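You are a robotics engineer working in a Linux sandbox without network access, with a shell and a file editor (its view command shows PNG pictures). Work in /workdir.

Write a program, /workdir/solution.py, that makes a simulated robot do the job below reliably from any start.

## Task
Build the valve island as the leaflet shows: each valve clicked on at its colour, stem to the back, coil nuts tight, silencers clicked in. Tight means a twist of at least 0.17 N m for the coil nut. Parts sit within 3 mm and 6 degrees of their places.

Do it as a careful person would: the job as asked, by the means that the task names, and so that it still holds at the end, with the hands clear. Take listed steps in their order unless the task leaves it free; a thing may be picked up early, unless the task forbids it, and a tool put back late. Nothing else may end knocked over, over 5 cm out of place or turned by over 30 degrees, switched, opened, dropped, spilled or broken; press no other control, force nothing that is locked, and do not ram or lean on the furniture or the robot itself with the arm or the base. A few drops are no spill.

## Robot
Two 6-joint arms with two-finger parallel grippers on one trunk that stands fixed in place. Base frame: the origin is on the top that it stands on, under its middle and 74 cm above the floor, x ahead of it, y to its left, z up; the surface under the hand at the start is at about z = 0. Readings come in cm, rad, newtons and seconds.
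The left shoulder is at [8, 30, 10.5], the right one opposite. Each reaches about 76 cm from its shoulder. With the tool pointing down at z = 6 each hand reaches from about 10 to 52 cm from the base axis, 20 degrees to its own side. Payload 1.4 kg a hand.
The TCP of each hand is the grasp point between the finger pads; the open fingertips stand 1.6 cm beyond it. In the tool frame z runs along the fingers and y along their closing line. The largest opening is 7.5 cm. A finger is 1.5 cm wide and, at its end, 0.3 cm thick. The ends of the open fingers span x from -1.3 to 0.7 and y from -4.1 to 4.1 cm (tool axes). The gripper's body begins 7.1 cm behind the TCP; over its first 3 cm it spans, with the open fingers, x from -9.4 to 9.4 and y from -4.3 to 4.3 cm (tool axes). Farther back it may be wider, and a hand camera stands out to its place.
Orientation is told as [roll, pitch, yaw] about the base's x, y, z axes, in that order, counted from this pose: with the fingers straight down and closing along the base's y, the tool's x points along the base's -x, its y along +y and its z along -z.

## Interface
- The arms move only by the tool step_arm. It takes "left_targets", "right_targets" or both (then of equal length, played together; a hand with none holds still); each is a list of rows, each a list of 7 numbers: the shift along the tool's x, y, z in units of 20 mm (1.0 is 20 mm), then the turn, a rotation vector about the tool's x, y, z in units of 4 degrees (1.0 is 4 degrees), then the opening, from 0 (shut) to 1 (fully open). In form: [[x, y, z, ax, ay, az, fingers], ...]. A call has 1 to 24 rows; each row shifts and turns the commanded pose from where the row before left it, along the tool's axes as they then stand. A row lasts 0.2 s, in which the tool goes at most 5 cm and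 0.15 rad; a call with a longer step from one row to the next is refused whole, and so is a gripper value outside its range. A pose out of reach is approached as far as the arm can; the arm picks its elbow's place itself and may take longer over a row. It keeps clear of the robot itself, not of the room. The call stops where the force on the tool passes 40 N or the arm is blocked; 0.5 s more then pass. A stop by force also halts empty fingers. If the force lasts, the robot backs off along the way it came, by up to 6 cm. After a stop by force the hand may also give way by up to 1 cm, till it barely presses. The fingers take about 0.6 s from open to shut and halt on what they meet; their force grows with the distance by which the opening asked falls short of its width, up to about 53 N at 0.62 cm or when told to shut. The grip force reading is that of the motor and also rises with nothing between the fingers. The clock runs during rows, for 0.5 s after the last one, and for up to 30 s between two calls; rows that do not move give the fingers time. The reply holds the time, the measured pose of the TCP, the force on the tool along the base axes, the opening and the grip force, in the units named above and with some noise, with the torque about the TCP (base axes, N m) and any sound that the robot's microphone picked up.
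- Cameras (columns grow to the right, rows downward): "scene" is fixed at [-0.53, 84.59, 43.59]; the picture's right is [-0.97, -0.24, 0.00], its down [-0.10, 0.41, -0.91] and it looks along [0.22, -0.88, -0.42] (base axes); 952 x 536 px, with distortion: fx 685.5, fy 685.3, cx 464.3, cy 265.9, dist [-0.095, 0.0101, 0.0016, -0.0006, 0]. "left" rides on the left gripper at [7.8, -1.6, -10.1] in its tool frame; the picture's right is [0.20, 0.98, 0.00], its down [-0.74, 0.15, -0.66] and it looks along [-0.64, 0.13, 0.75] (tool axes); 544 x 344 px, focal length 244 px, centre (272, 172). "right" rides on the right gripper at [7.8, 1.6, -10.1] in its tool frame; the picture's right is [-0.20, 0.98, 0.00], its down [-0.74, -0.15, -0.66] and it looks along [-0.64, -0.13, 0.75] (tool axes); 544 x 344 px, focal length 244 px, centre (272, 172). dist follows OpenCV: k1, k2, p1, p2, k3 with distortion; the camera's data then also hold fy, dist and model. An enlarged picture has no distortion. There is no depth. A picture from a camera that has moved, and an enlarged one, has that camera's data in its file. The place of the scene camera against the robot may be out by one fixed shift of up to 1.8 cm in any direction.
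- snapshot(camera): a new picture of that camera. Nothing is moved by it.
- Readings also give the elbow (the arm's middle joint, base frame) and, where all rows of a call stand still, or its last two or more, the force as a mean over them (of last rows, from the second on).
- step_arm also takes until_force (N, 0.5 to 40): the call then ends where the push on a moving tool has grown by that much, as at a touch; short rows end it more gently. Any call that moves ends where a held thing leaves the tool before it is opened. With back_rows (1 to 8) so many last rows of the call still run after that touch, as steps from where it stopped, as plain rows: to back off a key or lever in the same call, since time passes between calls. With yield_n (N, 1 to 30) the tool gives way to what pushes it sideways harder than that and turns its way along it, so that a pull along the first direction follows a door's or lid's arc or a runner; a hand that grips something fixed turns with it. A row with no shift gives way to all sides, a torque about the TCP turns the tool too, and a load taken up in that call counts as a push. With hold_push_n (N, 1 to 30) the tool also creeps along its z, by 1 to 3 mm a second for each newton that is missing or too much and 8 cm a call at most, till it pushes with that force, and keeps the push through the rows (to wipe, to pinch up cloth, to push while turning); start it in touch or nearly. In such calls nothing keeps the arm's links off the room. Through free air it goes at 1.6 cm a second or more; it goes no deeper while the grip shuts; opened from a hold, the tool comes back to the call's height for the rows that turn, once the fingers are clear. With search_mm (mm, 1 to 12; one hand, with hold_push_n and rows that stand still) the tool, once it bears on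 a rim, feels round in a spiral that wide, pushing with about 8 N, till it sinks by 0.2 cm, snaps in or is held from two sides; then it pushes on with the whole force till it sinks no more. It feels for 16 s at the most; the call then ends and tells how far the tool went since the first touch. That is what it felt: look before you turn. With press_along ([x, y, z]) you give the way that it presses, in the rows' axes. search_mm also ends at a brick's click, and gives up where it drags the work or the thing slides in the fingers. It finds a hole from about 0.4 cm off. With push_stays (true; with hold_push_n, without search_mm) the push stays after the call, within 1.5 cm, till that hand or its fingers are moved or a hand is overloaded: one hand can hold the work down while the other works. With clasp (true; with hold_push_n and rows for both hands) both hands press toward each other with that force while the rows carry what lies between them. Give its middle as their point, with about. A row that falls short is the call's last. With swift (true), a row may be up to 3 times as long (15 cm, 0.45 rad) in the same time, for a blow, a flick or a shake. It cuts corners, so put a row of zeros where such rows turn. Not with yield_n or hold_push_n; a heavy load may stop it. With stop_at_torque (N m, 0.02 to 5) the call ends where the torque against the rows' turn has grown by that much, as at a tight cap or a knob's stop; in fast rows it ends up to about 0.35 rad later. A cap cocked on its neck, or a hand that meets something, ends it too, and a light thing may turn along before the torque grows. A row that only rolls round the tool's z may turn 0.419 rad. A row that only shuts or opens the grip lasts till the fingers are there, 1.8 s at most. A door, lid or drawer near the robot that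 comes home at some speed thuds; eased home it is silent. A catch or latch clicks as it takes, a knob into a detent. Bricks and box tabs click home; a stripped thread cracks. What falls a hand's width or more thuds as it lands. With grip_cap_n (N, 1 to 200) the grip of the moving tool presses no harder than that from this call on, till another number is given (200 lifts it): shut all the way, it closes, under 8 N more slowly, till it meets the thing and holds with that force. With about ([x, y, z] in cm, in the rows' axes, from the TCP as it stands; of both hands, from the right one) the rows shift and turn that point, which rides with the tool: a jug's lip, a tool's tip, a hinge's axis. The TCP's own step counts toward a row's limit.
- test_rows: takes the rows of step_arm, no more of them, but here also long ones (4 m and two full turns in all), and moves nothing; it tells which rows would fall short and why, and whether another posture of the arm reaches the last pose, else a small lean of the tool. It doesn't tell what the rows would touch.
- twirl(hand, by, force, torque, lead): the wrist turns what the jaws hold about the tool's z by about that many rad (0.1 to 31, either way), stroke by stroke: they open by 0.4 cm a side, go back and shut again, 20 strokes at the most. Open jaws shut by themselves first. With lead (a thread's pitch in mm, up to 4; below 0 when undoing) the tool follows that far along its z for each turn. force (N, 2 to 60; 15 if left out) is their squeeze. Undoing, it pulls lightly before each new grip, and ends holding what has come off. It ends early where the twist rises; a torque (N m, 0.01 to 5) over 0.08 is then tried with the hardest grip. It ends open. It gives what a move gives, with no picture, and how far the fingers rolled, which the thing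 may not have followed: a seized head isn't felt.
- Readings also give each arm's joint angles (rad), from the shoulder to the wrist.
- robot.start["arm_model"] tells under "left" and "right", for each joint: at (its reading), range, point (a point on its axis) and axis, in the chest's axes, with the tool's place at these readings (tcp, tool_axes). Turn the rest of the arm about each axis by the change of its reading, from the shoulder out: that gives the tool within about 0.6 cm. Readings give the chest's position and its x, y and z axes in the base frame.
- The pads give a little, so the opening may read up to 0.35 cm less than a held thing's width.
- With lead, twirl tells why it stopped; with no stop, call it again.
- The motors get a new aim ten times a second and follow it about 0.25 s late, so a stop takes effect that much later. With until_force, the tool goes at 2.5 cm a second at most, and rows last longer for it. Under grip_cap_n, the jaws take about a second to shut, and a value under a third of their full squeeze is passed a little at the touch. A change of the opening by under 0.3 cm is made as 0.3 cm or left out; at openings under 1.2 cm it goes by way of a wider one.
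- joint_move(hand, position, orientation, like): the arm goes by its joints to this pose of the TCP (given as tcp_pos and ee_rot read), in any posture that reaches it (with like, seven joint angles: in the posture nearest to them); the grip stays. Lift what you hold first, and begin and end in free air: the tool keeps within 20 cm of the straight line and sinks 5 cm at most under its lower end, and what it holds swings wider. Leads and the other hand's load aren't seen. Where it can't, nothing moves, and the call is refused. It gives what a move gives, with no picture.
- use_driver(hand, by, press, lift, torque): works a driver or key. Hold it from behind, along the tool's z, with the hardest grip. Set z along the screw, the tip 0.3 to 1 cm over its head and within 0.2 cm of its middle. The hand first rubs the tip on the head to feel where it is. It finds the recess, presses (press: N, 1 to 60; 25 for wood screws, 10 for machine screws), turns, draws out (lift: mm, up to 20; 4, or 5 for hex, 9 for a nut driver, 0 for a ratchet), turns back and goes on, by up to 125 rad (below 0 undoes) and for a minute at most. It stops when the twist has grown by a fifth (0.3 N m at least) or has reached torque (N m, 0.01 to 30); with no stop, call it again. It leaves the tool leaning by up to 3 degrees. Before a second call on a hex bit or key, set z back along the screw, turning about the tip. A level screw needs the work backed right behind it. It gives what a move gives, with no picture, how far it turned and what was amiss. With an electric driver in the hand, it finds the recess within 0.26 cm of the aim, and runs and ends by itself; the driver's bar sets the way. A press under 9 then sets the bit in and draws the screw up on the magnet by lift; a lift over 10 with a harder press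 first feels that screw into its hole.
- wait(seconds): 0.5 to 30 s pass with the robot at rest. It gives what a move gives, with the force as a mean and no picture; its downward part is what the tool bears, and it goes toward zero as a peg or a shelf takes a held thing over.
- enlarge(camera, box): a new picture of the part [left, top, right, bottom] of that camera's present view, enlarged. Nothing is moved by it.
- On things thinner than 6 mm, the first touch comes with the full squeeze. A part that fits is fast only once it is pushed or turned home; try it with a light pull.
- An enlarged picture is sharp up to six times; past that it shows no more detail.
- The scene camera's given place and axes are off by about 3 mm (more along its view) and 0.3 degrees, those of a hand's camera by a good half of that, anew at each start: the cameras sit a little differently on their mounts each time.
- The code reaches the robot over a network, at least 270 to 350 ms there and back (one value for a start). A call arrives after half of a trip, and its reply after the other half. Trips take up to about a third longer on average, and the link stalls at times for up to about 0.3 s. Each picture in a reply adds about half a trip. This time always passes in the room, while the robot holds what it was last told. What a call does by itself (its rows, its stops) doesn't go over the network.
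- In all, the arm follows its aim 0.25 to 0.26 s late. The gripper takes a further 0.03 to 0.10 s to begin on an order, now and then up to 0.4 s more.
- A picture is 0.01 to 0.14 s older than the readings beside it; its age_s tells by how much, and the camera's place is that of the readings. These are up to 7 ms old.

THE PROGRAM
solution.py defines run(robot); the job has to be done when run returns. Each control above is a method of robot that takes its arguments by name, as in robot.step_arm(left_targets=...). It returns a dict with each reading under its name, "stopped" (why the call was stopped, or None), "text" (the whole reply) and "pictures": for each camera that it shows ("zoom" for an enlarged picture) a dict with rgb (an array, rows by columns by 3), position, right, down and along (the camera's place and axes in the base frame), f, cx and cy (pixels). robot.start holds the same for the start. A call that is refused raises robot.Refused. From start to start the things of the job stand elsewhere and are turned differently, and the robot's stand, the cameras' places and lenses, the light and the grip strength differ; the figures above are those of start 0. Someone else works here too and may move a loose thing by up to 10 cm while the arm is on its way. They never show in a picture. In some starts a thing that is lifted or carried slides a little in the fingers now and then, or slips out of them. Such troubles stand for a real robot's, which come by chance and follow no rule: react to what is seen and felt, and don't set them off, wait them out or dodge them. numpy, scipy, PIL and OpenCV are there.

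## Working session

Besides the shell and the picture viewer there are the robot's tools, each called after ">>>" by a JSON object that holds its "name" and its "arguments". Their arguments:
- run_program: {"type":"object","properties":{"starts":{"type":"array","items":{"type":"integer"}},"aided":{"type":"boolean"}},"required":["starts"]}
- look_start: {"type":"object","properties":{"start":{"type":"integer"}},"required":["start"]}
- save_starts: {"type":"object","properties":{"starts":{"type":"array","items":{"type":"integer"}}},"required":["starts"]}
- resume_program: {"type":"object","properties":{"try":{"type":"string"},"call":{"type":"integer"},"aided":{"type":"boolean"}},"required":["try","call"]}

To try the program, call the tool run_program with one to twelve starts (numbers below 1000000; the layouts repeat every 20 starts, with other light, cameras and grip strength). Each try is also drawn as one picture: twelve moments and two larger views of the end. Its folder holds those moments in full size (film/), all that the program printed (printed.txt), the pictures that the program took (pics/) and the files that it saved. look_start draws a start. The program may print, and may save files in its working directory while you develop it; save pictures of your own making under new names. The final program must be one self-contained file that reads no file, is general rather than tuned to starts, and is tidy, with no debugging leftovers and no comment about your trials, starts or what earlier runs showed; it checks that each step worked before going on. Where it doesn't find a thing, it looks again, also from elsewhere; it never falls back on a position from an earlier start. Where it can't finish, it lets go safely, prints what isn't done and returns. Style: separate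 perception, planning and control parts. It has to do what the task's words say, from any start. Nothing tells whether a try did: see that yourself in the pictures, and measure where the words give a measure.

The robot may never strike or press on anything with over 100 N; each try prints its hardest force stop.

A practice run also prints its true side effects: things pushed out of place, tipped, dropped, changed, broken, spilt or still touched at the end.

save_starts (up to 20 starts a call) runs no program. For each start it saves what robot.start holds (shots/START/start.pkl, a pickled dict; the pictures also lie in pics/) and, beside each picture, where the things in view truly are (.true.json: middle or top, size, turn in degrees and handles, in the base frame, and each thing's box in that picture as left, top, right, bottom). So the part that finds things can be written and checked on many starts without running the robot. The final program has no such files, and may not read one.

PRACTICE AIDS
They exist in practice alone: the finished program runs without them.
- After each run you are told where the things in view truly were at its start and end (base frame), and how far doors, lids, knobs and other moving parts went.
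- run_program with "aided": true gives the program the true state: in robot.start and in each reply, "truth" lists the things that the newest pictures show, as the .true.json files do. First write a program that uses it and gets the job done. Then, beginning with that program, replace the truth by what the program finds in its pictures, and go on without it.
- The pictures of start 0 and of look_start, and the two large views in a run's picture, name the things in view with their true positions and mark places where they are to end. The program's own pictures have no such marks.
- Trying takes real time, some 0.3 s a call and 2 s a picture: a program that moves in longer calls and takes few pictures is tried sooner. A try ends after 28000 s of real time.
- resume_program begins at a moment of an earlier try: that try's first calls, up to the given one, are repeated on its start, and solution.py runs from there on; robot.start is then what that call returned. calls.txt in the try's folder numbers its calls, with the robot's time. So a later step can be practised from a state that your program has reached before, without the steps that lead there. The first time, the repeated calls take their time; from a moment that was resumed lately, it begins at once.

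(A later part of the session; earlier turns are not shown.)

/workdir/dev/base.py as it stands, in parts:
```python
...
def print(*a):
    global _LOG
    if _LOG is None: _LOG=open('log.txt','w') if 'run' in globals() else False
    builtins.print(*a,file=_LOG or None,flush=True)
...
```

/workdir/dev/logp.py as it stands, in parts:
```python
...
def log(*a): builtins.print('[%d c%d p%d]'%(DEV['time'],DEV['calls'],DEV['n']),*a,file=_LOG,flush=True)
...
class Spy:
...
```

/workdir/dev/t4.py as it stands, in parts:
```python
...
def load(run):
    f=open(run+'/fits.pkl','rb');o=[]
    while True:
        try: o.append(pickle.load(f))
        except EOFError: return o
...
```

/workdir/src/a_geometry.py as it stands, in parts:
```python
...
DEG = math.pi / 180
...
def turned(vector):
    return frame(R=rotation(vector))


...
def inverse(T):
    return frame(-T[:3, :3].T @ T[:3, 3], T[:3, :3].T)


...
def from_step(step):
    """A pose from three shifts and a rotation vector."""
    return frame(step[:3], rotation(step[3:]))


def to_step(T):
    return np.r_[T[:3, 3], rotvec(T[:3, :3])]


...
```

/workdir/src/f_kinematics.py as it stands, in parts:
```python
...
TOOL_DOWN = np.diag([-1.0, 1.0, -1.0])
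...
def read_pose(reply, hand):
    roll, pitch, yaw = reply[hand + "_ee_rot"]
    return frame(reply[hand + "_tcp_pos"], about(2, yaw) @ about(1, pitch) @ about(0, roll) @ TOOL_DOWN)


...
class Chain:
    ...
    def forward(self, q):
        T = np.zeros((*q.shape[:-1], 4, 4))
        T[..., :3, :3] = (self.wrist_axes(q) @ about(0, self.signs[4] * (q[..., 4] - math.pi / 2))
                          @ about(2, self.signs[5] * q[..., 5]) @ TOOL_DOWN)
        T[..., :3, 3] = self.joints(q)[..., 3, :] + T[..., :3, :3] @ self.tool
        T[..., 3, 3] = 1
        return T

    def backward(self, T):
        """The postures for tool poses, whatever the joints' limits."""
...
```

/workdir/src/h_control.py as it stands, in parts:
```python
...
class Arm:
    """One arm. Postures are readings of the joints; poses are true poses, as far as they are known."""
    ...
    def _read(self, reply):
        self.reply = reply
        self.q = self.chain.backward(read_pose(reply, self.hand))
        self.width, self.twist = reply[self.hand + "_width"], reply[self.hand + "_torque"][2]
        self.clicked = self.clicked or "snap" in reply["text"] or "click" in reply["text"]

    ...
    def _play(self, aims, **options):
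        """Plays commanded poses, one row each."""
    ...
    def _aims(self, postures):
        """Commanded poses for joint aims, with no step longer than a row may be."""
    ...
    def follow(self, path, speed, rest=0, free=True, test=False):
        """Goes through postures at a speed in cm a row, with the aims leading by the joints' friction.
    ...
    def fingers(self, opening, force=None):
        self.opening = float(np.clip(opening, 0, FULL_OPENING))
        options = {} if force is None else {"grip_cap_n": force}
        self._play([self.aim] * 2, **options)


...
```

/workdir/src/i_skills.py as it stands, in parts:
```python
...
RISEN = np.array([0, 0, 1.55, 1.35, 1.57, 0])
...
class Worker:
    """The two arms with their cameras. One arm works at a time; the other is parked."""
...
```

```bash
cd /workdir; cat src/j_fitting.py; cat dev/logp.py; cat dev/build.sh dev/rb.sh dev/e17.py dev/h10.py dev/sum.sh
```

```text
# ======================================================================================
# Control: mounting parts on the manifold, and tightening the nuts
# ======================================================================================

NUDGES = 0.15 * np.array([0 * X, 0 * X, X, -X, Y, -Y])
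SEAT_SHIFT, SEAT_TURN, COIL_TURN = 0.22, 4 * DEG, 5.2 * DEG
PLACE_SHIFT, PLACE_TURN = 0.3, 6 * DEG
STRADDLE, WIDE_OF_COIL, WIDE_OF_NUT = 1.8, 4.4, 5.2
RUNNING_GRIP, TURNING_SPEED = 25, 3.4
THREAD_PITCH, FREE_TURNS, MOST_TURNS, SLACK_STEPS = 0.1, 5.3, 10, 40


class TwistGauge:
    """Tells from the wrist's torque, less what it reads while the nut runs free, whether the nut seats and is tight."""

    SEATING, TIGHT = 0.13, 0.32

    def __init__(self):
        self.idle, self.firm, self.patience = [0.1], [0.0, 0.0], 0

    def note(self, reading):
        twist = reading - np.median(self.idle)
        if self.seating:
            self.firm.append(twist)
        elif twist < self.SEATING:
            self.idle.append(reading)
        self.patience = 8 if twist > self.SEATING else max(0, self.patience - 1)

    @property
    def seating(self):
        return self.patience > 0

    @property
    def tight(self):
        return np.mean(sorted(self.firm)[-2:]) > self.TIGHT


class Fitter(Worker):
    """A worker that also mounts parts."""

    def __init__(self, robot):
        super().__init__(robot)
        self.gauges = collections.defaultdict(TwistGauge)

    def _sighted_shot(self, points):
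        """A picture in which the manifold has been sighted, if possible one enlarged round points; or None."""
        for zoom in (points, None):
            shot = self.shoot(zoom)
            if self.scene.sight_manifold(shot):
                return shot
        return None

    def see_island(self, seat, more=()):
        """Measures the hand against the manifold, from a picture round a seat."""
        shot = self._sighted_shot(np.vstack([moved(seat, CROSS * (4, 7, 3)), *more]))
        if shot is None:
            raise Trouble("the manifold was not seen")
        self.arm.trim_by(shot)
        return shot

    def _see_held_at(self, y):
        part = self.held
        self.see_grip(self.see_island(seat_pose(self.scene, part.kind, y), moved(self.arm.pose @ part.grip, part.kind.shape.corners)))

    def _goal(self, y, above, nudge=0):
        """The tool's pose that has the held part over its seat."""
        kind = self.held.kind
        return shifted(nearest_tool(kind, seat_pose(self.scene, kind, y, above), self.held.grip, self.arm.pose), nudge)

    def _height(self, y):
        """How far the held part is above its seat."""
        return (self.arm.pose @ self.held.grip - seat_pose(self.scene, self.held.kind, y))[2, 3]

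    def _click(self, tool, point, most):
        """Presses ever harder at a point of the tool. Tells whether a click was heard."""
        for force in np.arange(10, most + 1, 3):
            try:
                self.arm.press(tool, -force * Z, point)
            except Trouble:
                if not self.arm.clicked:
                    raise
            log("   push", force, (self.arm.pose - tool)[:3, 3], self.arm.reply[self.arm.hand + "_ft_force"], self.arm.clicked)  #dev
            if self.arm.clicked or (self.arm.pose - tool)[2, 3] < -0.3:
                break
        return self.arm.clicked

    def _lower(self, y, nudge):
        """Lines the held part up with its pins, stem or hole, and lowers it with a light push."""
        arm, entry = self.arm, self.held.kind.seat.entry
        self._see_held_at(y)
        if self._height(y) < entry:
            self.rise(entry + 0.6 - self._height(y))
        arm.line(self._goal(y, entry + 0.35, nudge), 0.8, rest=1)
        arm.settle(self._goal(y, entry + 0.35, nudge), 0.06, tries=3, worst=0.8)
        self._see_held_at(y)
        log("  over", err(self, arm, seat_pose(self.scene, self.held.kind, y)), truth_of(self.held, arm.pose @ self.held.grip))  #dev
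        arm.settle(self._goal(y, entry + 0.35, nudge), 0.06, tries=4)
        arm.line(self._goal(y, entry - 0.5, nudge), 0.3, free=False)
        arm.press(self._goal(y, entry - 0.5), -4 * Z, self.held.grip[:3, 3])
        log("  entered", err(self, arm, seat_pose(self.scene, self.held.kind, y)), arm.reply[arm.hand + "_ft_force"])  #dev

    def _drive(self, y):
        """Takes a lowered part as far home as its grip can. Tells whether it is on its guides."""
        arm, part, kind = self.arm, self.held, self.held.kind
        if self._height(y) > kind.seat.entry - 0.1:
            return False
        if kind is NUT:
            return self._start_thread(y)
        if kind.seat.push:
            if self._click(self._goal(y, 0), part.grip[:3, 3], 22):
                return True
            self._see_held_at(y)
        if self._height(y) > kind.seat.entry - 0.25:
            return False
        if kind is COIL:
            arm.line(self._goal(y, 0), 0.5, free=False)
            arm.press(self._goal(y, 0), -3 * Z, part.grip[:3, 3])
        return True

    def mount(self, move):
        """Puts the held part on its seat and lets go; a nut is only started on its thread."""
        arm, part, y, kind = self.arm, self.held, move.place.y, self.held.kind
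        self.hover(arm.hand, plan_nut_entry(self.scene, move) if kind is NUT else move.put, move.place.rise)
        arm.clicked = False
        for nudge in NUDGES:
            self._lower(y, nudge)
            if self._drive(y):
                break
            arm.relax()
            self.rise(1)
        else:
            raise Trouble("the %s does not go on" % kind.name)
        part.home = arm.clicked or not kind.seat.push
        self.release(seat_pose(self.scene, kind, y), rise_over(kind, np.eye(4)) + 0.5, y)

    def secure(self, part):
        """Looks whether a part sits on its seat, presses it down if it is not home, and notes how it is left."""
        for presses_left in (2, 1, 0):
            off = self.inspect(part)
            if off is None:
                self.scene.forget(part, part.middle, True)
                raise Trouble("the %s is not on its seat" % part.kind.name)
            if part.home and np.abs(off[:2]).max() < 0.4 and off[2] < SEAT_SHIFT and np.abs(off[3:]).max() < SEAT_TURN:
                part.firm, part.pose = True, seat_pose(self.scene, part.kind, part.seat)
                return
            if not presses_left or np.abs(off[:2]).max() > 0.4 or abs(off[5]) > SEAT_TURN:
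                break
            self.press_down(part)
        part.seat, part.mishaps = None, part.mishaps + 1
        raise Trouble("the %s does not sit well" % part.kind.name)

    def inspect(self, part):
        """A part's small step from its seat, seen from where the hand is or else from elsewhere; None if it is not there."""
        seat, off, best = seat_pose(self.scene, part.kind, part.seat), None, FAIR_PART
        for attempt in range(3):
            if attempt:
                self.look_at(moved(seat, part.kind.shape.solids[0].corners), 17)
            shot = self._sighted_shot(moved(seat, CROSS * (4, 7, 4)))
            fit = shot and self.scene.fit_seated(shot, part)
            if fit and fit.quality > best:
                off, best = self.scene.off_seat(shot, part, fit), fit.quality
            if best > GOOD_PART:
                break
        return off

    def review(self):
        """Looks at every part that shows on the island, and more closely at any that seems amiss. Returns the faults."""
        def in_place(part, off):
            if off is not None and part.kind is COIL:
                return abs(off[5]) < PLACE_TURN
            return off is not None and np.linalg.norm(off[:3]) < PLACE_SHIFT and np.linalg.norm(off[3:]) < PLACE_TURN

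        scene = self.scene
        doubtful = [part for part in scene.parts if part.mounted and part.kind is not GASKET]
        shot = self.look_at(moved(scene.manifold, [(-1.5, y, z) for y in PORTS + STATIONS for z in (5, 9)]), 22, -X[None])
        for part in list(doubtful) if shot and shot.sighted is not None else ():
            fit = scene.fit_seated(shot, part)
            if fit.quality > GOOD_PART and in_place(part, scene.off_seat(shot, part, fit)):
                doubtful.remove(part)
        return ["a %s does not seem to be in its place" % part.kind.name
                for part in doubtful if not in_place(part, self.inspect(part))]

    def _come_down(self, part, tip, opening, yaw_step, above):
        """Brings the fingertips to some way above a height on a part at its seat. Returns the tool's pose for that height."""
        hand, tool = plan_upright(self.scene, part, tip, opening, yaw_step)
        if hand is None:
            raise Trouble("the %s cannot be reached on its seat" % part.kind.name)
        seat = seat_pose(self.scene, part.kind, part.seat)
        self.hover(hand, tool, rise_over(part.kind, np.eye(4)), opening)
        self.see_island(seat)
        tool = seat_pose(self.scene, part.kind, part.seat) @ inverse(seat) @ tool
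        self.arm.line(shifted(tool, above * Z), 1.0, rest=1)
        self.arm.settle(shifted(tool, above * Z), 0.1, tries=3)
        return tool

    def press_down(self, part):
        """Presses on the top of a part with the fingertips."""
        kind = part.kind
        top, proud = kind.shape.solids[0].corners[:, 2].max(), part.pose[2, 3] - kind.seat.z
        tool = self._come_down(part, top, *((SHUT, 30 * DEG) if kind.round else (STRADDLE, HALF)), proud + 0.5)
        arm = self.arm
        arm.line(tool, 0.3, free=False)
        if kind.seat.push:
            arm.clicked = False
            self._click(tool, FINGER_TIP * Z, kind.seat.push)
        else:
            arm.press(tool, -5 * Z, FINGER_TIP * Z)
        part.home = True
        arm.relax()
        self.rise(rise_over(kind, np.eye(4)))

    def square_up(self, coil, error):
        """Turns back a coil that has crept round its stem by an angle."""
        tool = self._come_down(coil, 1.6, WIDE_OF_COIL, QUARTER, 0)
        arm = self.arm
        arm.fingers(0, FIRM_GRIP)
        arm.line(tool @ turned(0.3 * error * Z), 0.5, rest=1, free=False)
        arm.relax()
        arm.fingers(WIDE_OF_COIL)
        self.rise(rise_over(COIL, np.eye(4)))

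    def _start_thread(self, y):
        """Gives the held nut a first stroke, leaning on it lightly. Tells whether it then sits on its stem."""
        arm, nut = self.arm, self.held
        tools = plan_first_stroke(self.scene, arm.hand, y, self._goal(y, self._height(y)))
        arm.relax()
        arm.fingers(0, RUNNING_GRIP)
        arm.follow(arm.posture(frame(-0.25 * Z) @ tools), TURNING_SPEED, free=False)
        self._see_held_at(y)
        off = (inverse(seat_pose(self.scene, NUT, y)) @ arm.pose @ nut.grip)[:3, 3]
        log("  started", len(tools), off, truth_of(nut, arm.pose @ nut.grip))  #dev
        nut.turns = len(tools) * STROKE_STEP / FULL
        if np.linalg.norm(off[:2]) < 0.6 and off[2] < NUT.seat.entry - 0.1 or self._holds_against_pull():
            return True
        arm.follow(arm.posture(frame(Z) @ tools[::-1]), TURNING_SPEED, free=False)
        return False

    def _holds_against_pull(self):
        """Tries the held part with a light pull."""
        height = self.arm.pose[2, 3]
        self.rise(1.2)
        return self.arm.pose[2, 3] < height + 0.45

    def _round_nut(self, nut, yaws, lift=0.0):
        """Tool poses for a grip on a nut, at the height to which it has come down."""
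        return upright_tools(seat_pose(self.scene, NUT, nut.seat, max(0, nut.proud - 0.1)), NUT_GRIP + lift, yaws)

    def _turn(self, nut, yaws, lift, **options):
        self.arm.follow(self.arm.posture(self._round_nut(nut, yaws, lift)), TURNING_SPEED, **options)

    def _fingertips(self, nut):
        """Where the fingertips are, from the middle of the top of a nut's coil."""
        return moved(inverse(seat_pose(self.scene, NUT, nut.seat)) @ self.arm.pose, FINGER_TIP * Z)

    def _grip_nut(self, nut, yaw, force):
        self.arm.settle(self._round_nut(nut, [yaw])[0], 0.22, tries=8, vertical=1.0, worst=0.32)
        self.arm.fingers(0, force)
        if abs(self.arm.width - 2.25) > 0.35:
            raise Trouble("the nut was not gripped well")

    def _stroke(self, nut, yaws):
        """Grips the nut and turns it clockwise: lightly while it runs, and in small firm steps once it seats.

        The stroke ends early if the fingertips sink towards the coil. Returns the yaws that were passed.
        """
        arm, gauge, done = self.arm, self.gauges[nut], 1
        self._grip_nut(nut, yaws[0], FIRM_GRIP if gauge.seating else RUNNING_GRIP)
        while done < len(yaws) and not gauge.tight:
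            seating = gauge.seating
            step = yaws[done:][:1 if seating else 12 if nut.turns > FREE_TURNS else 46]
            self._turn(nut, step, -0.05, free=False)
            turns = len(step) * STROKE_STEP / FULL
            done, nut.turns, nut.proud = done + len(step), nut.turns + turns, nut.proud - turns * THREAD_PITCH
            gauge.note(arm.twist)
            log("   twist %.2f" % arm.twist, gauge.seating, "%.2f" % nut.turns, "lead %.3f" % (arm.chain.backward(arm.aim) - arm.q)[5], arm.width, self._fingertips(nut))  #dev
            if self._fingertips(nut)[2] < 0.15:
                break
            if gauge.seating != seating:
                arm.fingers(0, FIRM_GRIP if gauge.seating else RUNNING_GRIP)
        if gauge.seating:
            arm.relax()
        arm.fingers(WIDE_OF_NUT)
        return yaws[:done]

    def _measure_nut(self, nut):
        off = self.inspect(nut)
        if off is None or np.abs(off[:2]).max() > 0.5:
            self.scene.forget(nut, nut.middle, True)
            raise Trouble("a coil nut is not on its stem")
        nut.proud = max(0, off[2])
        nut.pose = seat_pose(self.scene, NUT, nut.seat, nut.proud)

    def _straddle(self, nut, end):
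        """Brings open fingers round a nut, at one end of the longest stroke. Returns the stroke's yaws."""
        hand, yaws = plan_strokes(self.scene, nut.seat)
        if len(yaws) < 8:
            raise Trouble("no hand can turn a coil nut")
        self.hover(hand, self._round_nut(nut, yaws)[end], 2.5, WIDE_OF_NUT)
        self.see_island(seat_pose(self.scene, NUT, nut.seat))
        self.arm.line(self._round_nut(nut, yaws, 0.1)[end], 0.8, rest=1)
        return yaws

    def _run_down(self, nut):
        """Turns a nut stroke by stroke until its twist is well over what is asked."""
        yaws, limit = self._straddle(nut, 0), nut.turns + MOST_TURNS
        while True:
            passed = self._stroke(nut, yaws)
            if self.gauges[nut].tight or nut.turns > limit:
                break
            self._turn(nut, passed[::-1], 0.1, rest=1)
        self.rise(2.5)
        log("tighten", self.arm.hand, len(yaws), self.gauges[nut].tight, np.array(self.gauges[nut].firm), nut.turns)  #dev

    def _slacken(self, nut):
        """Undoes a nut just enough to free its coil, in small steps; gives up if the fingers roll off it."""
        yaws = self._straddle(nut, -1)[::-1][:SLACK_STEPS]
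        self._grip_nut(nut, yaws[0], FIRM_GRIP)
        del self.gauges[nut]
        for yaw in yaws[1:]:
            self._turn(nut, [yaw], 0, free=False)
            nut.turns -= STROKE_STEP / FULL
            log("   slack %.2f" % self.arm.twist, "lead %.3f" % (self.arm.chain.backward(self.arm.aim) - self.arm.q)[5], self.arm.width, self._fingertips(nut))  #dev
            if np.linalg.norm(self._fingertips(nut)[:2]) > 0.5:
                break
        self.arm.relax()
        self.arm.fingers(WIDE_OF_NUT)
        self.rise(2.5)

    def tighten(self, nut):
        """Tightens a nut, and checks that it is down and that its coil has stayed square."""
        self._measure_nut(nut)
        if not self.gauges[nut].tight:
            self._run_down(nut)
            self._measure_nut(nut)
        if nut.proud > SEAT_SHIFT and self.gauges[nut].tight:
            self.press_down(nut)
            self._measure_nut(nut)
        if nut.proud > SEAT_SHIFT or not self.gauges[nut].tight:
            del self.gauges[nut]
            raise Trouble("a coil nut is not tight")
        coil = next(part for part in self.scene.parts if part.kind is COIL and part.seat == nut.seat)
        off = self.inspect(coil)
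        if off is not None and abs(off[5]) > COIL_TURN and coil.mishaps < 3:
            coil.mishaps += 1
            self._slacken(nut)
            self.square_up(coil, off[5])
            raise Trouble("a coil has turned on its stem")
        nut.firm = True

import builtins,pickle,time,os
np.set_printoptions(precision=2,suppress=True,linewidth=170)
_LOG=open('log.txt','w');_T0=time.time();DEV=dict(n=0,truth=[],robot=None,calls=0,time=0)
def log(*a): builtins.print('[%d c%d p%d]'%(DEV['time'],DEV['calls'],DEV['n']),*a,file=_LOG,flush=True)
DUMP=True
_init=Scene.__init__
def _spy_init(self,*a): _init(self,*a);DEV['scene']=self
Scene.__init__=_spy_init
class Spy:
    def __init__(s,r): s._r=r;s.start=r.start;s.Refused=r.Refused;DEV['robot']=s
    def __getattr__(s,n):
        f=getattr(s._r,n)
        def g(**k):
            DEV['calls']+=1;r=f(**k);DEV['time']=r.get('time_s',DEV['time'])
            if r.get('pictures'): DEV['truth']=r.get('truth') or []
            if r.get('stopped'): log('   STOPPED',n,r['stopped'])
            for l in r['text'].split('\n'):
                if n=="twirl" and not l.startswith(("left_","right_","chest","time")) or "heard" in l.lower() or 'click' in l or 'thud' in l or ('reach' in l and 'every row' not in l): log('   TEXT',l[:200])
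            return r
        return g
def keep(shot,picture):
    DEV['n']+=1;shot.n=DEV['n'];shot.fits=[];shot.truth=DEV['truth'];shot.picture=picture
_NAMES={'black gasket':'gasket','solenoid coil':'coil'}
def truth_of(part,pose=None):
    c=moved(part.pose if pose is None else pose,part.kind.shape.middle)
    o=[o for o in DEV['truth'] if _NAMES.get(o['name'],o['name'])==part.kind.name]
    if not o: return ''
    o=min(o,key=lambda o:np.linalg.norm(c-o['centre']))
    return 'TRUTH %s yaw %s tilt %s err %s'%(o['centre'],o['yaw'],o['tilt'],c-o['centre'])
def show(shot,fit,name='manifold'):
    if not hasattr(shot,'n'): return
    if DUMP: pickle.dump(dict(n=shot.n,pic={**shot.picture,'rgb':cv2.imencode('.png',shot.picture['rgb'])[1]},balance=shot.view.balance,camera=shot.camera,tool=shot.tool,width=shot.width,name=name,pose=fit.pose,q=fit.quality,
        colours=DEV['scene'].colours,manifold=DEV['scene'].manifold,parts=[(p.kind.name,p.pose if p.grip is None else shot.tool@p.grip) for p in DEV['scene'].parts]),open('fits.pkl','ab'))
    view=shot.view;shot.fits.append(fit)
    im=np.clip(view.rgb*view.balance,0,255).astype(np.uint8)[:,:,::-1].copy()
    for f in shot.fits:
        e=f.edges
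        if e is None: continue
        px=view.project(moved(inverse(e.camera)@f.pose,e.points));w=e.nearest(e.linearised(f.pose)[0],1.5)[1]
        for p,k in zip(px,w): cv2.circle(im,(int((p[0]-.5)*16),int((p[1]-.5)*16)),12,(0,255,0) if k>.4 else (255,0,255),-1,cv2.LINE_AA,4)
    cv2.imwrite('f%03d.jpg'%shot.n,im[::-1,::-1],[1,90])
def save_state(w,name):
    sc=w.scene
    pickle.dump(dict(calls=DEV['calls'],n=DEV['n'],cal=w.calibration.__dict__|{'chains':{h:c.__dict__ for h,c in w.calibration.chains.items()}},hand=w.arm.hand,last=[(k.name,v) for k,v in sc.last_seen.items()],colours=sc.colours,rack=sc.rack,unseen=np.packbits(sc.clutter.unseen),balance=w.balance,
        parts=[p.__dict__|{'kind':p.kind.name} for p in sc.parts],arms={h:{k:v for k,v in a.__dict__.items() if k in('opening','in_step','aim','q','width')}|{'fr':a.friction.__dict__} for h,a in w.arms.items()},
        lens={h:{k:v for k,v in w.lenses[h].items()} for h in HANDS}),open('state_%s.pkl'%name,'wb'))
    log('STATE',name)
def load_state(w,data):
    c=pickle.loads(data);sc=w.scene
    for h,d in c['cal'].pop('chains').items(): w.calibration.chains[h].__dict__.update(d)
    w.calibration.__dict__.update(c['cal']);sc.colours=c['colours'];sc.manifold_shape=manifold_shape(sc.colours);sc.rack=c['rack']
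    sc.clutter.unseen=np.unpackbits(c['unseen'])[:sc.clutter.unseen.size].reshape(sc.clutter.unseen.shape)>0;w.balance=c['balance'];w.lenses=c['lens']
    K={k.name:k for k in NEEDED}
    for d in c['parts']:
        p=Part(K[d['kind']],None,0);m=d.pop('mounted',False);p.__dict__.update(d);p.firm=d.get("firm",d.get("tight") and d.get("seat") is not None);p.seat=min(STATIONS,key=lambda y:abs(y-(inverse(sc.manifold)@p.pose)[1,3])) if m else p.seat;p.kind=K[d['kind']];sc.parts.append(p)
        if p.grip is not None: w.held=p
    for h,d in c['arms'].items(): w.arms[h].friction.__dict__.update(d.pop('fr'));w.arms[h].__dict__.update(d)
    w.arm=w.arms[c.get('hand',max(HANDS,key=lambda h:np.abs(w.arms[h].q-PARKED).max()))];sc.last_seen={K[k]:v for k,v in c.get('last',[])}
    DEV['calls']=c['calls'];DEV['n']=c['n']
def resumed(robot,path):
    import copy
    data=STATE_DATA
    w=Fitter.__new__(Fitter);w.robot=robot=Spy(robot);cal=w.calibration=Calibration.__new__(Calibration);cal.chains={h:Chain.__new__(Chain) for h in HANDS}
    w.scene=Scene(cal);w.random=np.random.default_rng(0);w.held=None;w.arms={};w.gauges=collections.defaultdict(TwistGauge)
    for h in HANDS:
        a=w.arms[h]=Arm.__new__(Arm);a.robot=robot;a.hand=h;a.calibration=cal;a.chain=cal.chains[h];a.friction=Friction();a.clicked=False;a.trim=np.eye(4);a.reply=robot.start;a.twist=0
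    load_state(w,data);return w
def err(w,arm,seat):
    P=arm.pose@w.held.grip;T=nearest_tool(w.held.kind,seat,w.held.grip,arm.pose)@w.held.grip
    return to_step(inverse(T)@P)*(1,1,1,57,57,57)*([1]*6 if T[0,0]>0 else [-1,-1,1,-1,-1,1])

_run=run
_Job_init=Job.__init__
def _job_init(self,robot):
    if 'STATE_DATA' in globals():
        self.fitter=resumed(robot._r,'');self.robot=self.fitter.robot;self.scene=self.fitter.scene;self.attempt=0
        self.survey=lambda:None
        if 'prepare' in globals(): prepare(self)
    else: _Job_init(self,robot)
Job.__init__=_job_init
def run(robot):
    _run(Spy(robot))
    log('END','real %d s'%(time.time()-_T0),'cpu %d'%time.process_time())
#!/bin/bash
# build.sh: final program.  build.sh extra...: development program with logging and extras
cd /workdir
if [ $# -eq 0 ]; then cat src/[a-z]_*.py | grep -v '#dev$' > solution.py; else cat src/[a-z]_*.py "$@" > solution.py; fi
python -m py_compile solution.py
#!/bin/bash
# rb.sh run state extra.py : build a resuming program
cd /workdir;d=$(ls -d runs/$1*|head -1)
python - $d/state_$2.pkl <<'P' > /tmp/state.py
import sys,zlib,base64,pickle
b=open(sys.argv[1],'rb').read();print('import zlib,base64\nSTATE_DATA=zlib.decompress(base64.b64decode(%r))'%base64.b64encode(zlib.compress(b)));print(sys.argv[1],'call',pickle.loads(b)['calls'],file=sys.stderr)
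P
dev/build.sh dev/logp.py /tmp/state.py dev/$3
_settle0=Arm.settle
def _settle1(self,T,*a,**k):
    p=self._play
    def play(aims,**o):
        p(aims,**o);log('      pulse',(self.pose-T)[:3,3],'dq',((self.q-self.posture(T))*1000).round(),'lead',((self.chain.backward(aims[0])-self.q)*1000).round())
    log('    settle',(self.pose-T)[:3,3],(self.posture(T)*1000).round(),'fr',(self.friction.state.T*1000).round().tolist())
    self._play=play
    try: return _settle0(self,T,*a,**k)
    finally: del self._play
Arm.settle=_settle1
def run(robot):
    j=Job(Spy(robot));w=j.fitter;sc=w.scene
    nut=[p for p in sc.parts if p.kind is NUT and p.mounted][-1];coil=next(p for p in sc.parts if p.kind is COIL and p.seat==nut.seat)
    nut.firm=False;w.gauges[nut]
    try:
        w._slacken(nut);w._measure_nut(nut);log('coil',w.inspect(coil))
        w.square_up(coil,-60*DEG);log('coil',w.inspect(coil))
    except Trouble as t: log('T',t);w.recover()
    j.persist(j.install,NUT,[nut.seat])
    log('DONE');j.build();j.withdraw()
import pickle,glob,sys,numpy as np
np.set_printoptions(linewidth=220,precision=0,suppress=True)
for run in sys.argv[1:]:
  for d in sorted(glob.glob('/workdir/runs/'+run)):
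    print(d[-11:])
    for h in ('left','right'):
        o=[]
        for n in ['survey']+['p%d'%i for i in (3,6,9,10,11,12,14)]:
            try: c=pickle.load(open(d+'/state_%s.pkl'%n,'rb'))
            except Exception: continue
            o.append('%s:%s'%(n[:3],' '.join('%d'%v for v in c['arms'][h]['fr']['state'][:4,0]*1000)))
        print('   ',h[0],' | '.join(o))
#!/bin/bash
# sum.sh run : troubles of each start
for d in /workdir/runs/$1*; do echo "== $(basename $d): $(tail -1 $d/printed.txt | cut -c1-200) | $(grep END $d/log.txt | cut -c1-60)"; grep -E "TROUBLE|STOPPED|thud|TEXT.*reach" $d/log.txt | grep -v "every row" | cut -c1-170 | head -${2:-12}; done
```

```bash
cd /workdir; python dev/h10.py '041_start29' '041_start32' '041_start2[1-3]'; ls runs/041_start29 | grep -v '^f[0-9]' | head -30; sed -n 690,712p runs/041_start29/calls.txt | cut -c1-250
```

```text
041_start29
    l sur:1 4 -8 3 | p3:0 8 -13 1 | p6:-15 -4 -32 17 | p9:-14 5 -25 12 | p10:-15 16 -28 14 | p11:0 14 -7 5
    r sur:1 -1 4 -6 | p3:6 -5 3 -1 | p6:5 3 2 1 | p9:0 1 0 -1 | p10:0 1 0 -1 | p11:0 17 -35 10
041_start32
    l sur:-1 1 -9 0 | p3:-3 9 -5 5 | p6:0 -2 -12 -2 | p9:0 -2 -12 -2 | p10:-2 -6 3 0 | p11:0 6 13 -12 | p12:2 -9 24 -14 | p14:2 -9 24 -14
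    r sur:2 3 -2 -7 | p3:2 -6 4 -4 | p6:0 -11 6 -2 | p9:3 -11 14 -10 | p10:1 2 9 -11 | p11:8 -3 22 -18 | p12:0 -2 26 -21 | p14:-5 7 7 -18
041_start21
    l sur:-2 2 0 2 | p3:4 2 -7 -1 | p6:0 2 -8 -2 | p9:2 3 -3 -4 | p10:3 -3 10 -26 | p11:3 1 24 -35 | p12:2 -2 7 -12 | p14:4 9 -1 -10
    r sur:-1 2 -11 -2 | p3:-1 2 -11 -2 | p6:-1 2 -11 -2 | p9:-1 2 -11 -2 | p10:-1 2 -11 -2 | p11:-1 2 -11 -2 | p12:-1 2 -11 -2 | p14:-1 2 -11 -2
041_start23
    l sur:0 2 -12 6 | p3:0 -1 -3 1 | p6:0 -15 3 -1 | p9:-3 5 1 -6 | p10:2 -1 -2 1 | p11:0 3 -14 1 | p12:5 0 -9 10 | p14:15 -12 -5 -2
    r sur:1 0 -2 -3 | p3:1 0 -2 -3 | p6:5 5 -11 -1 | p9:-1 -8 -1 -3 | p10:1 8 0 1 | p11:1 8 0 1 | p12:-1 -10 16 -11 | p14:-12 5 14 -13
calls.txt
film
film.png
fits.pkl
log.txt
pics
printed.txt
solution.py
state_p1.pkl
state_p10.pkl
state_p11.pkl
state_p2.pkl
state_p3.pkl
state_p4.pkl
state_p5.pkl
state_p6.pkl
state_p7.pkl
state_p8.pkl
state_p9.pkl
state_survey.pkl
690 1555.2 s step_arm
691 1557.6 s step_arm
692 1560.1 s step_arm
693 1562.3 s step_arm
694 1563.6 s step_arm
695 1565.0 s step_arm
696 1566.5 s step_arm
697 1572.1 s step_arm
698 1576.8 s step_arm
699 1578.3 s step_arm
700 1579.5 s step_arm
701 1580.8 s step_arm
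702 1582.2 s step_arm
703 1583.6 s step_arm
704 1586.2 s step_arm
705 1586.5 s enlarge
706 1587.2 s enlarge
707 1589.7 s test_rows
708 1595.5 s step_arm
709 1598.0 s step_arm
710 1598.3 s enlarge
711 1598.8 s test_rows
712 1600.5 s step_arm
```

```bash
cd /workdir; cat > dev/e18.py <<'E'
def run(robot):
    robot=Spy(robot);w=Worker(robot);arm=w.arms['left']
    q0=np.array([-0.45,0.25,1.45,1.35,1.57,-1.0])
    arm.opening=5.2
    arm.follow(RISEN[None],3.5);arm.follow(q0[None],3.5,rest=2)
    def rep(tag):
        log(tag,'lead',((arm.chain.backward(arm.aim)-arm.q)*1000).round(1).tolist(),'pos',(arm.aim-arm.chain.forward(arm.q))[:3,3].round(2).tolist())
    def sync():
        T=arm.aim;R=T[:3,:3]@TOOL_DOWN
        rpy=[math.atan2(R[2,1],R[2,2]),-math.asin(R[2,0]),math.atan2(R[1,0],R[0,0])]
        r=robot.joint_move(hand='left',position=T[:3,3].tolist(),orientation=rpy,like=arm.reply['left_joint angles']);arm._read(r)
    def wiggle():
        qa=arm.chain.backward(arm.aim);arm._play(arm._aims(np.array([qa-0.06]*2+[qa-0.04,qa-0.02]+[qa]*3)))
    def test(name,f,n=4,m=5):
        wiggle();rep(name+' before')
        for i in range(n):
            for k in range(m): f()
            wiggle();rep(name+' %d'%i)
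        sync();wiggle();rep(name+' synced')
    A=arm.aim.copy()
    test('wiggle',wiggle)
    def roll():
        arm._play([A@turned(Z*0.13*k) for k in range(1,16)]);arm._play([A@turned(Z*0.13*k) for k in range(14,-1,-1)])
    test('roll',roll)
    def fing():
        arm.fingers(0,25);arm.fingers(5.2)
    test('fingers',fing)
    qa=arm.chain.backward(A)
    def joints():
        d=np.array([0.01,0.02,-0.02,0.02,0.01,0])
        arm._play(arm._aims(np.array([qa+d*np.sin(k)+np.eye(6)[5]*0.13*k for k in range(1,16)])));arm._play(arm._aims(np.array([qa+np.eye(6)[5]*0.13*k for k in range(14,-1,-1)])))
    test('joints',joints)
    def far():
        d=np.array([0.5,-0.2,0.2,-0.3,0.3,1.0])
        arm._play(arm._aims(np.array([qa+d*k/12 for k in range(1,13)])));arm._play(arm._aims(np.array([qa+d*k/10 for k in range(9,-1,-1)])))
    test('far',far)
E
dev/build.sh dev/logp.py dev/e18.py
```

```text
(no output)
```

>>> {"name": "run_program", "arguments": {"starts": [29], "aided": true}}

```text
start 29: the program crashed; ended at 76 s after 31 calls; force stops 0; side effects: none; picture: runs/048_start29/film.png
truly, at the start (base frame, cm): black gasket middle [48.2, 8.8, 1.6], turned -90.0 degrees; black gasket middle [48.2, 2.8, 1.6], turned -90.0 degrees; solenoid coil middle [23.2, -22.2, 1.4], turned -114.0 degrees; black gasket middle [48.2, -3.2, 1.6], turned -90.0 degrees; solenoid coil middle [28.8, -21.6, 1.4], turned -100.0 degrees; red valve middle [40.6, -5.2, 1.6], turned 167.0 degrees; coil nut middle [15.4, 16.1, 0.7], turned -77.0 degrees; yellow valve middle [38.4, 13.8, 1.6], turned 97.0 degrees; coil nut middle [24.3, 23.6, 0.7], turned -73.0 degrees; blue valve middle [41.5, 3.9, 1.6], turned -55.0 degrees; coil nut middle [40.1, 27.5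, 0.7], turned -48.0 degrees; silencer middle [48.2, -9.2, 2.9], turned -90.0 degrees; silencer middle [43.5, -14.8, 0.9], turned -130.0 degrees; valve ball middle [43.7, 36.0, 2.1], turned -90.0 degrees; valve ball middle [43.7, 40.4, 2.1], turned -90.0 degrees; red gasket middle [43.7, 45.4, 1.6], turned -90.0 degrees
truly, at the end (base frame, cm): black gasket middle [48.2, 8.8, 1.6], turned -90.0 degrees; black gasket middle [48.2, 2.8, 1.6], turned -90.0 degrees; solenoid coil middle [23.2, -22.2, 1.4], turned -114.0 degrees; black gasket middle [48.2, -3.2, 1.6], turned -90.0 degrees; solenoid coil middle [28.8, -21.6, 1.4], turned -100.0 degrees; red valve middle [40.6, -5.2, 1.6], turned 167.0 degrees; coil nut middle [15.4, 16.1, 0.7], turned -77.0 degrees; yellow valve middle [38.4, 13.8, 1.6], turned 97.0 degrees; coil nut middle [24.3, 23.6, 0.7], turned -73.0 degrees; blue valve middle [41.5, 3.9, 1.6], turned -55.0 degrees; coil nut middle [40.1, 27.5, 0.7], turned -48.0 degrees; silencer middle [48.2, -9.2, 2.9], turned -90.0 degrees; silencer middle [43.5, -14.8, 0.9], turned -130.0 degrees; valve head body middle [29.9, 45.0, 3.3], turned -90.0 degrees; red gasket middle [43.7, 45.4, 1.6], turned -90.0 degrees; red gasket middle [43.7, 51.2, 1.6], turned -90.0 degrees
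Traceback (most recent call last):
  File "solution.py", line 2904, in run
    test('roll',roll)
    ~~~~^^^^^^^^^^^^^
  File "solution.py", line 2897, in test
    for k in range(m): f()
                       ~^^
  File "solution.py", line 2903, in roll
    arm._play([A@turned(Z*0.13*k) for k in range(1,16)]);arm._play([A@turned(Z*0.13*k) for k in range(14,-1,-1)])
    ~~~~~~~~~^^^^^^^^^^^^^^^^^^^^^^^^^^^^^^^^^^^^^^^^^^^
  File "solution.py", line 1943, in _play
    raise Trouble("the %s arm was stopped: %s" % (self.hand, reply["stopped"] or "out of reach"))
<run_path>.Trouble: the left arm was stopped: out of reach
```

```bash
cd /workdir; cat runs/048_start29/log.txt; sed -i 's/1.35,1.57,-1.0\])/1.2,1.57,0.9])/; s/np.eye(6)\[5\]\*0.13\*k/np.eye(6)[5]*-0.13*k/g' dev/e18.py; python - <<'E'
import pickle
c=pickle.load(open('/workdir/runs/041_start29/state_p1.pkl','rb'))
print(c['cal']['chains']['left'])
E
```

```text
[8 c3 p0] wiggle before lead [3.5, 13.0, 10.8, 13.4, 4.7, 8.1] pos [-0.43, -0.28, -0.67]
[23 c9 p0] wiggle 0 lead [7.8, 15.4, 5.0, 16.8, 10.8, 9.9] pos [-0.36, -0.3, -0.58]
[37 c15 p0] wiggle 1 lead [8.3, 16.2, 1.4, 19.8, 9.9, 14.4] pos [-0.35, -0.34, -0.52]
[52 c21 p0] wiggle 2 lead [9.4, 19.2, -6.1, 25.1, 15.5, 17.1] pos [-0.34, -0.28, -0.41]
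[67 c27 p0] wiggle 3 lead [7.3, 19.5, -4.4, 24.2, 19.8, 19.6] pos [-0.43, -0.17, -0.45]
[70 c29 p0] wiggle synced lead [7.6, 12.7, 11.5, 8.8, 9.9, 11.0] pos [-0.32, -0.29, -0.66]
[73 c30 p0] roll before lead [7.3, 11.0, 15.4, 8.3, 8.7, 9.8] pos [-0.38, -0.33, -0.71]
[76 c31 p0]    TEXT left hand out of reach, approached as far as the arm can: row 9 (row 9: joint 6 at its end (1 is at the shoulder); short by 0.1 cm and 0.122 rad)
{'limits': array([[-2.58309,  3.01942],
       [-1.53589,  2.05949],
       [ 0.03491,  3.05433],
       [-1.53589,  1.53589],
       [ 0.03491,  3.10669],
       [-2.05949,  2.05949]]), 'signs': array([-1.,  1.,  1.,  1.,  1.,  1.]), 'base': array([ 5.99, 30.  ,  0.  ]), 'shoulder': array([ 2.0001, 10.48  ]), 'lengths': [np.float64(26.402306717406343), np.float64(25.223944972981524), np.float64(7.400375830238857)], 'crook': np.float64(-0.24013680376372037), 'tool': array([4.39691350e+00, 4.47943291e-03, 1.66366633e+01]), 'barred': []}
```

```bash
cd /workdir; cat > dev/e18.py <<'E'
Q=[None]
def _play(self,aims,**o):
    rows=[]
    for T in aims:
        s=to_step(inverse(self.aim)@T);u=np.r_[[2.]*3,[4*DEG]*3];r=s/u
        if Q[0] is not None: r=r.round(Q[0])
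        self.aim=self.aim@from_step(r*u);rows.append([*r.tolist(),self.opening/7.5])
    for i in range(0,len(rows),24):
        self._read(self.robot.step_arm(left_targets=rows[i:i+24],**o))
Arm._play=_play
def run(robot):
    robot=Spy(robot);w=Worker(robot);arm=w.arms['left']
    q0=np.array([-0.45,0.25,1.45,1.2,1.57,-0.9])
    arm.opening=5.2
    arm.follow(RISEN[None],3.5);arm.follow(q0[None],3.5,rest=2)
    A=arm.aim.copy();qa=arm.chain.backward(A)
    def rep(tag):
        log(tag,'lead',((arm.chain.backward(arm.aim)-arm.q)*1000).round(1).tolist(),'pos',(arm.aim-arm.chain.forward(arm.q))[:3,3].round(2).tolist())
    def sync():
        T=arm.aim;R=T[:3,:3]@TOOL_DOWN
        rpy=[math.atan2(R[2,1],R[2,2]),-math.asin(R[2,0]),math.atan2(R[1,0],R[0,0])]
        r=robot.joint_move(hand='left',position=T[:3,3].tolist(),orientation=rpy,like=arm.reply['left_joint angles']);arm._read(r)
    def wiggle():
        arm._play(arm._aims(np.array([qa-0.06]*2+[qa-0.04,qa-0.02]+[qa]*3)))
    def test(name,f,n=4,m=5):
        sync();wiggle();rep(name+' before')
        for i in range(n):
            for k in range(m): f()
            wiggle();rep(name+' %d'%i)
    def roll():
        arm._play([A@turned(Z*-0.13*k) for k in range(1,12)]);arm._play([A@turned(Z*-0.13*k) for k in range(10,-1,-1)])
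    def fing():
        arm.fingers(0,25);arm.fingers(5.2)
    def joints():
        d=np.array([0.01,0.02,-0.02,0.02,0.01,0])
        arm._play(arm._aims(np.array([qa+d*np.sin(k)+np.eye(6)[5]*0.13*k for k in range(1,16)])));arm._play(arm._aims(np.array([qa+np.eye(6)[5]*0.13*k for k in range(14,-1,-1)])))
    def far():
        d=np.array([0.5,-0.2,0.2,-0.3,0.3,1.0])
        arm._play(arm._aims(np.array([qa+d*k/12 for k in range(1,13)])));arm._play(arm._aims(np.array([qa+d*k/10 for k in range(9,-1,-1)])))
    for Q[0] in (None,2,1):
        log('Q',Q)
        test('wiggle',wiggle)
        test('joints',joints,3,3)
        test('far',far,3,3)
    test('fingers',fing,2,4)
E
dev/build.sh dev/logp.py dev/e18.py
```

```text
(no output)
```

>>> {"name": "run_program", "arguments": {"starts": [29], "aided": true}}

```text
start 29: the program ran to its end; ended at 690 s after 238 calls; force stops 0; side effects: none; picture: runs/049_start29/film.png
truly, at the start (base frame, cm): black gasket middle [48.2, 8.8, 1.6], turned -90.0 degrees; black gasket middle [48.2, 2.8, 1.6], turned -90.0 degrees; solenoid coil middle [23.2, -22.2, 1.4], turned -114.0 degrees; black gasket middle [48.2, -3.2, 1.6], turned -90.0 degrees; solenoid coil middle [28.8, -21.6, 1.4], turned -100.0 degrees; red valve middle [40.6, -5.2, 1.6], turned 167.0 degrees; coil nut middle [15.4, 16.1, 0.7], turned -77.0 degrees; yellow valve middle [38.4, 13.8, 1.6], turned 97.0 degrees; coil nut middle [24.3, 23.6, 0.7], turned -73.0 degrees; blue valve middle [41.5, 3.9, 1.6], turned -55.0 degrees; coil nut middle [40.1, 27.5, 0.7], turned -48.0 degrees; silencer middle [48.2, -9.2, 2.9], turned -90.0 degrees; silencer middle [43.5, -14.8, 0.9], turned -130.0 degrees; valve ball middle [43.7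, 36.0, 2.1], turned -90.0 degrees; valve ball middle [43.7, 40.4, 2.1], turned -90.0 degrees; red gasket middle [43.7, 45.4, 1.6], turned -90.0 degrees
truly, at the end (base frame, cm): black gasket middle [48.2, 8.8, 1.6], turned -90.0 degrees; black gasket middle [48.2, 2.8, 1.6], turned -90.0 degrees; solenoid coil middle [23.2, -22.2, 1.4], turned -114.0 degrees; black gasket middle [48.2, -3.2, 1.6], turned -90.0 degrees; solenoid coil middle [28.8, -21.6, 1.4], turned -100.0 degrees; red valve middle [40.6, -5.2, 1.6], turned 167.0 degrees; coil nut middle [15.4, 16.1, 0.7], turned -77.0 degrees; yellow valve middle [38.4, 13.8, 1.6], turned 97.0 degrees; coil nut middle [24.3, 23.6, 0.7], turned -73.0 degrees; blue valve middle [41.5, 3.9, 1.6], turned -55.0 degrees; coil nut middle [40.1, 27.5, 0.7], turned -48.0 degrees; silencer middle [48.2, -9.2, 2.9], turned -90.0 degrees; silencer middle [43.5, -14.8, 0.9], turned -130.0 degrees; red gasket middle [43.7, 51.2, 1.6], turned -90.0 degrees; red gasket middle [43.7, 45.4, 1.6], turned -90.0 degrees; valve head body middle [29.9, 45.0, 3.3], turned -90.0 degrees
```

```bash
cd /workdir; cat runs/049_start29/log.txt
```

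```text
[5 c2 p0] Q [None]
[9 c4 p0] wiggle before lead [8.4, 13.9, 9.8, 11.8, 8.6, 6.6] pos [-0.29, -0.36, -0.81]
[23 c10 p0] wiggle 0 lead [7.9, 14.7, 8.2, 13.3, 9.0, 9.9] pos [-0.31, -0.35, -0.8]
[38 c16 p0] wiggle 1 lead [11.2, 11.9, 11.7, 12.1, 12.7, 12.6] pos [-0.33, -0.44, -0.79]
[53 c22 p0] wiggle 2 lead [9.1, 18.3, 5.2, 15.5, 9.1, 8.6] pos [-0.26, -0.37, -0.85]
[68 c28 p0] wiggle 3 lead [10.2, 19.1, 5.7, 11.9, 15.9, 13.0] pos [-0.23, -0.29, -0.86]
[71 c30 p0] joints before lead [6.9, 15.1, 9.3, 11.7, 10.1, 13.8] pos [-0.33, -0.31, -0.84]
[98 c37 p0] joints 0 lead [6.6, 9.9, 17.8, 10.8, 12.6, 10.6] pos [-0.51, -0.33, -0.89]
[124 c44 p0] joints 1 lead [9.4, 6.8, 22.4, 7.3, 12.4, 13.8] pos [-0.48, -0.45, -0.9]
[150 c51 p0] joints 2 lead [11.3, 3.2, 26.6, 6.7, 13.0, 15.6] pos [-0.53, -0.55, -0.89]
[154 c53 p0] far before lead [8.1, 17.0, 6.4, 16.7, 10.9, 9.1] pos [-0.35, -0.34, -0.84]
[175 c60 p0] far 0 lead [6.5, 14.3, 8.7, 14.4, 10.4, 9.1] pos [-0.38, -0.3, -0.8]
[196 c67 p0] far 1 lead [7.3, 11.7, 16.7, 12.0, 10.0, 15.5] pos [-0.48, -0.41, -0.94]
[216 c74 p0] far 2 lead [7.5, 12.4, 17.8, 10.4, 8.0, 9.0] pos [-0.43, -0.41, -0.99]
[216 c74 p0] Q [2]
[220 c76 p0] wiggle before lead [6.3, 12.5, 10.9, 12.1, 10.1, 11.9] pos [-0.39, -0.31, -0.79]
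[235 c82 p0] wiggle 0 lead [6.2, 15.1, 11.7, 10.5, 8.1, 6.1] pos [-0.34, -0.29, -0.9]
[250 c88 p0] wiggle 1 lead [7.3, 9.0, 10.7, 9.8, 10.2, 6.4] pos [-0.32, -0.3, -0.64]
[264 c94 p0] wiggle 2 lead [7.2, 14.6, 5.6, 16.4, 7.3, 6.3] pos [-0.32, -0.35, -0.73]
[279 c100 p0] wiggle 3 lead [5.3, 15.5, 3.9, 17.9, 9.0, 5.2] pos [-0.37, -0.25, -0.72]
[283 c102 p0] joints before lead [6.7, 14.3, 10.8, 12.7, 9.7, 6.2] pos [-0.37, -0.3, -0.85]
[309 c109 p0] joints 0 lead [7.0, 16.5, 6.4, 14.2, 12.1, 10.6] pos [-0.34, -0.27, -0.8]
[335 c116 p0] joints 1 lead [6.3, 15.4, 6.7, 10.4, 7.9, 7.1] pos [-0.24, -0.26, -0.77]
[361 c123 p0] joints 2 lead [7.5, 16.1, 9.5, 13.7, 12.2, 11.4] pos [-0.38, -0.31, -0.88]
[365 c125 p0] far before lead [9.6, 18.7, 2.3, 14.4, 10.5, 13.1] pos [-0.19, -0.34, -0.77]
[385 c132 p0] far 0 lead [8.9, 17.0, 2.6, 17.3, 12.0, 12.3] pos [-0.29, -0.34, -0.73]
[406 c139 p0] far 1 lead [6.8, 17.7, 8.2, 14.5, 10.5, 9.1] pos [-0.36, -0.3, -0.9]
[428 c146 p0] far 2 lead [5.1, 14.7, 7.0, 15.7, 8.8, 4.6] pos [-0.39, -0.26, -0.77]
[428 c146 p0] Q [1]
[431 c148 p0] wiggle before lead [7.5, 11.7, 14.1, 12.1, 11.9, 13.4] pos [-0.45, -0.36, -0.85]
[446 c154 p0] wiggle 0 lead [5.1, 14.6, 8.3, 15.7, 7.9, 12.9] pos [-0.42, -0.31, -0.81]
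[461 c160 p0] wiggle 1 lead [5.8, 11.1, 20.1, 5.1, 10.5, 9.9] pos [-0.42, -0.29, -0.98]
[476 c166 p0] wiggle 2 lead [6.9, 18.3, 2.9, 18.8, 7.5, 7.2] pos [-0.32, -0.33, -0.79]
[490 c172 p0] wiggle 3 lead [5.3, 14.1, 13.8, 9.5, 8.1, 14.5] pos [-0.39, -0.31, -0.93]
[494 c174 p0] joints before lead [4.4, 14.5, 9.9, 14.1, 9.8, 5.7] pos [-0.43, -0.23, -0.84]
[520 c181 p0] joints 0 lead [6.4, 17.5, 6.7, 15.0, 9.7, 6.5] pos [-0.33, -0.27, -0.86]
[547 c188 p0] joints 1 lead [6.6, 17.1, 3.7, 17.1, 8.9, 9.1] pos [-0.32, -0.3, -0.77]
[573 c195 p0] joints 2 lead [8.3, 14.0, 7.3, 10.0, 12.0, 11.0] pos [-0.25, -0.28, -0.72]
[576 c197 p0] far before lead [4.5, 15.8, 8.8, 14.2, 4.9, 8.2] pos [-0.37, -0.3, -0.86]
[597 c204 p0] far 0 lead [8.3, 15.0, 9.9, 13.7, 11.8, 11.4] pos [-0.37, -0.35, -0.85]
[618 c211 p0] far 1 lead [5.4, 12.5, 11.8, 11.0, 8.4, 4.9] pos [-0.38, -0.27, -0.81]
[640 c218 p0] far 2 lead [6.2, 16.6, 7.3, 10.4, 11.5, 8.5] pos [-0.28, -0.21, -0.82]
[643 c220 p0] fingers before lead [4.5, 13.8, 9.1, 12.5, 9.3, 9.1] pos [-0.38, -0.23, -0.79]
[666 c229 p0] fingers 0 lead [4.6, 13.0, 6.3, 15.6, 7.5, 4.4] pos [-0.37, -0.25, -0.69]
[689 c238 p0] fingers 1 lead [7.1, 12.9, 12.8, 11.8, 9.8, 9.3] pos [-0.39, -0.34, -0.86]
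```

```bash
cd /workdir; cat > dev/e19.py <<'E'
def run(robot):
    robot=Spy(robot);w=Worker(robot);arm=w.arms['left']
    q0=np.array([-0.45,0.25,1.45,1.2,1.57,-0.9])
    arm.follow(RISEN[None],3.5);arm.follow(q0[None],3.5,rest=2)
    def go(rows): return robot.step_arm(left_targets=rows)
    def wig(): 
        go([[0,0,1,0,0,-2,1],[0,0,0,0,0,0,1],[0,0,0,0,0,0,1],[0,0,-1,0,0,2,1]]+[[0,0,0,0,0,0,1]]*2);return read_pose(go([[0,0,0,0,0,0,1]]),'left')
    for a,b in ((0.004,0),(0.006,0),(0.104,-0.1),(0.106,-0.1),(0.0014,0),(0.504,-0.5)):
        T=wig()
        for i in range(10): r=go([[0,0,-a,0,0,0,1],[0,0,-b,0,0,0,1]]*12 if b else [[0,0,-a,0,0,a,1]]*24)
        s=to_step(inverse(T)@wig());log(a,b,s[:3],s[3:]/DEG,'expected',(a+b)*(120 if b else 240)*2)
    log(r['text'])
E
dev/build.sh dev/logp.py dev/e19.py
```

```text
(no output)
```

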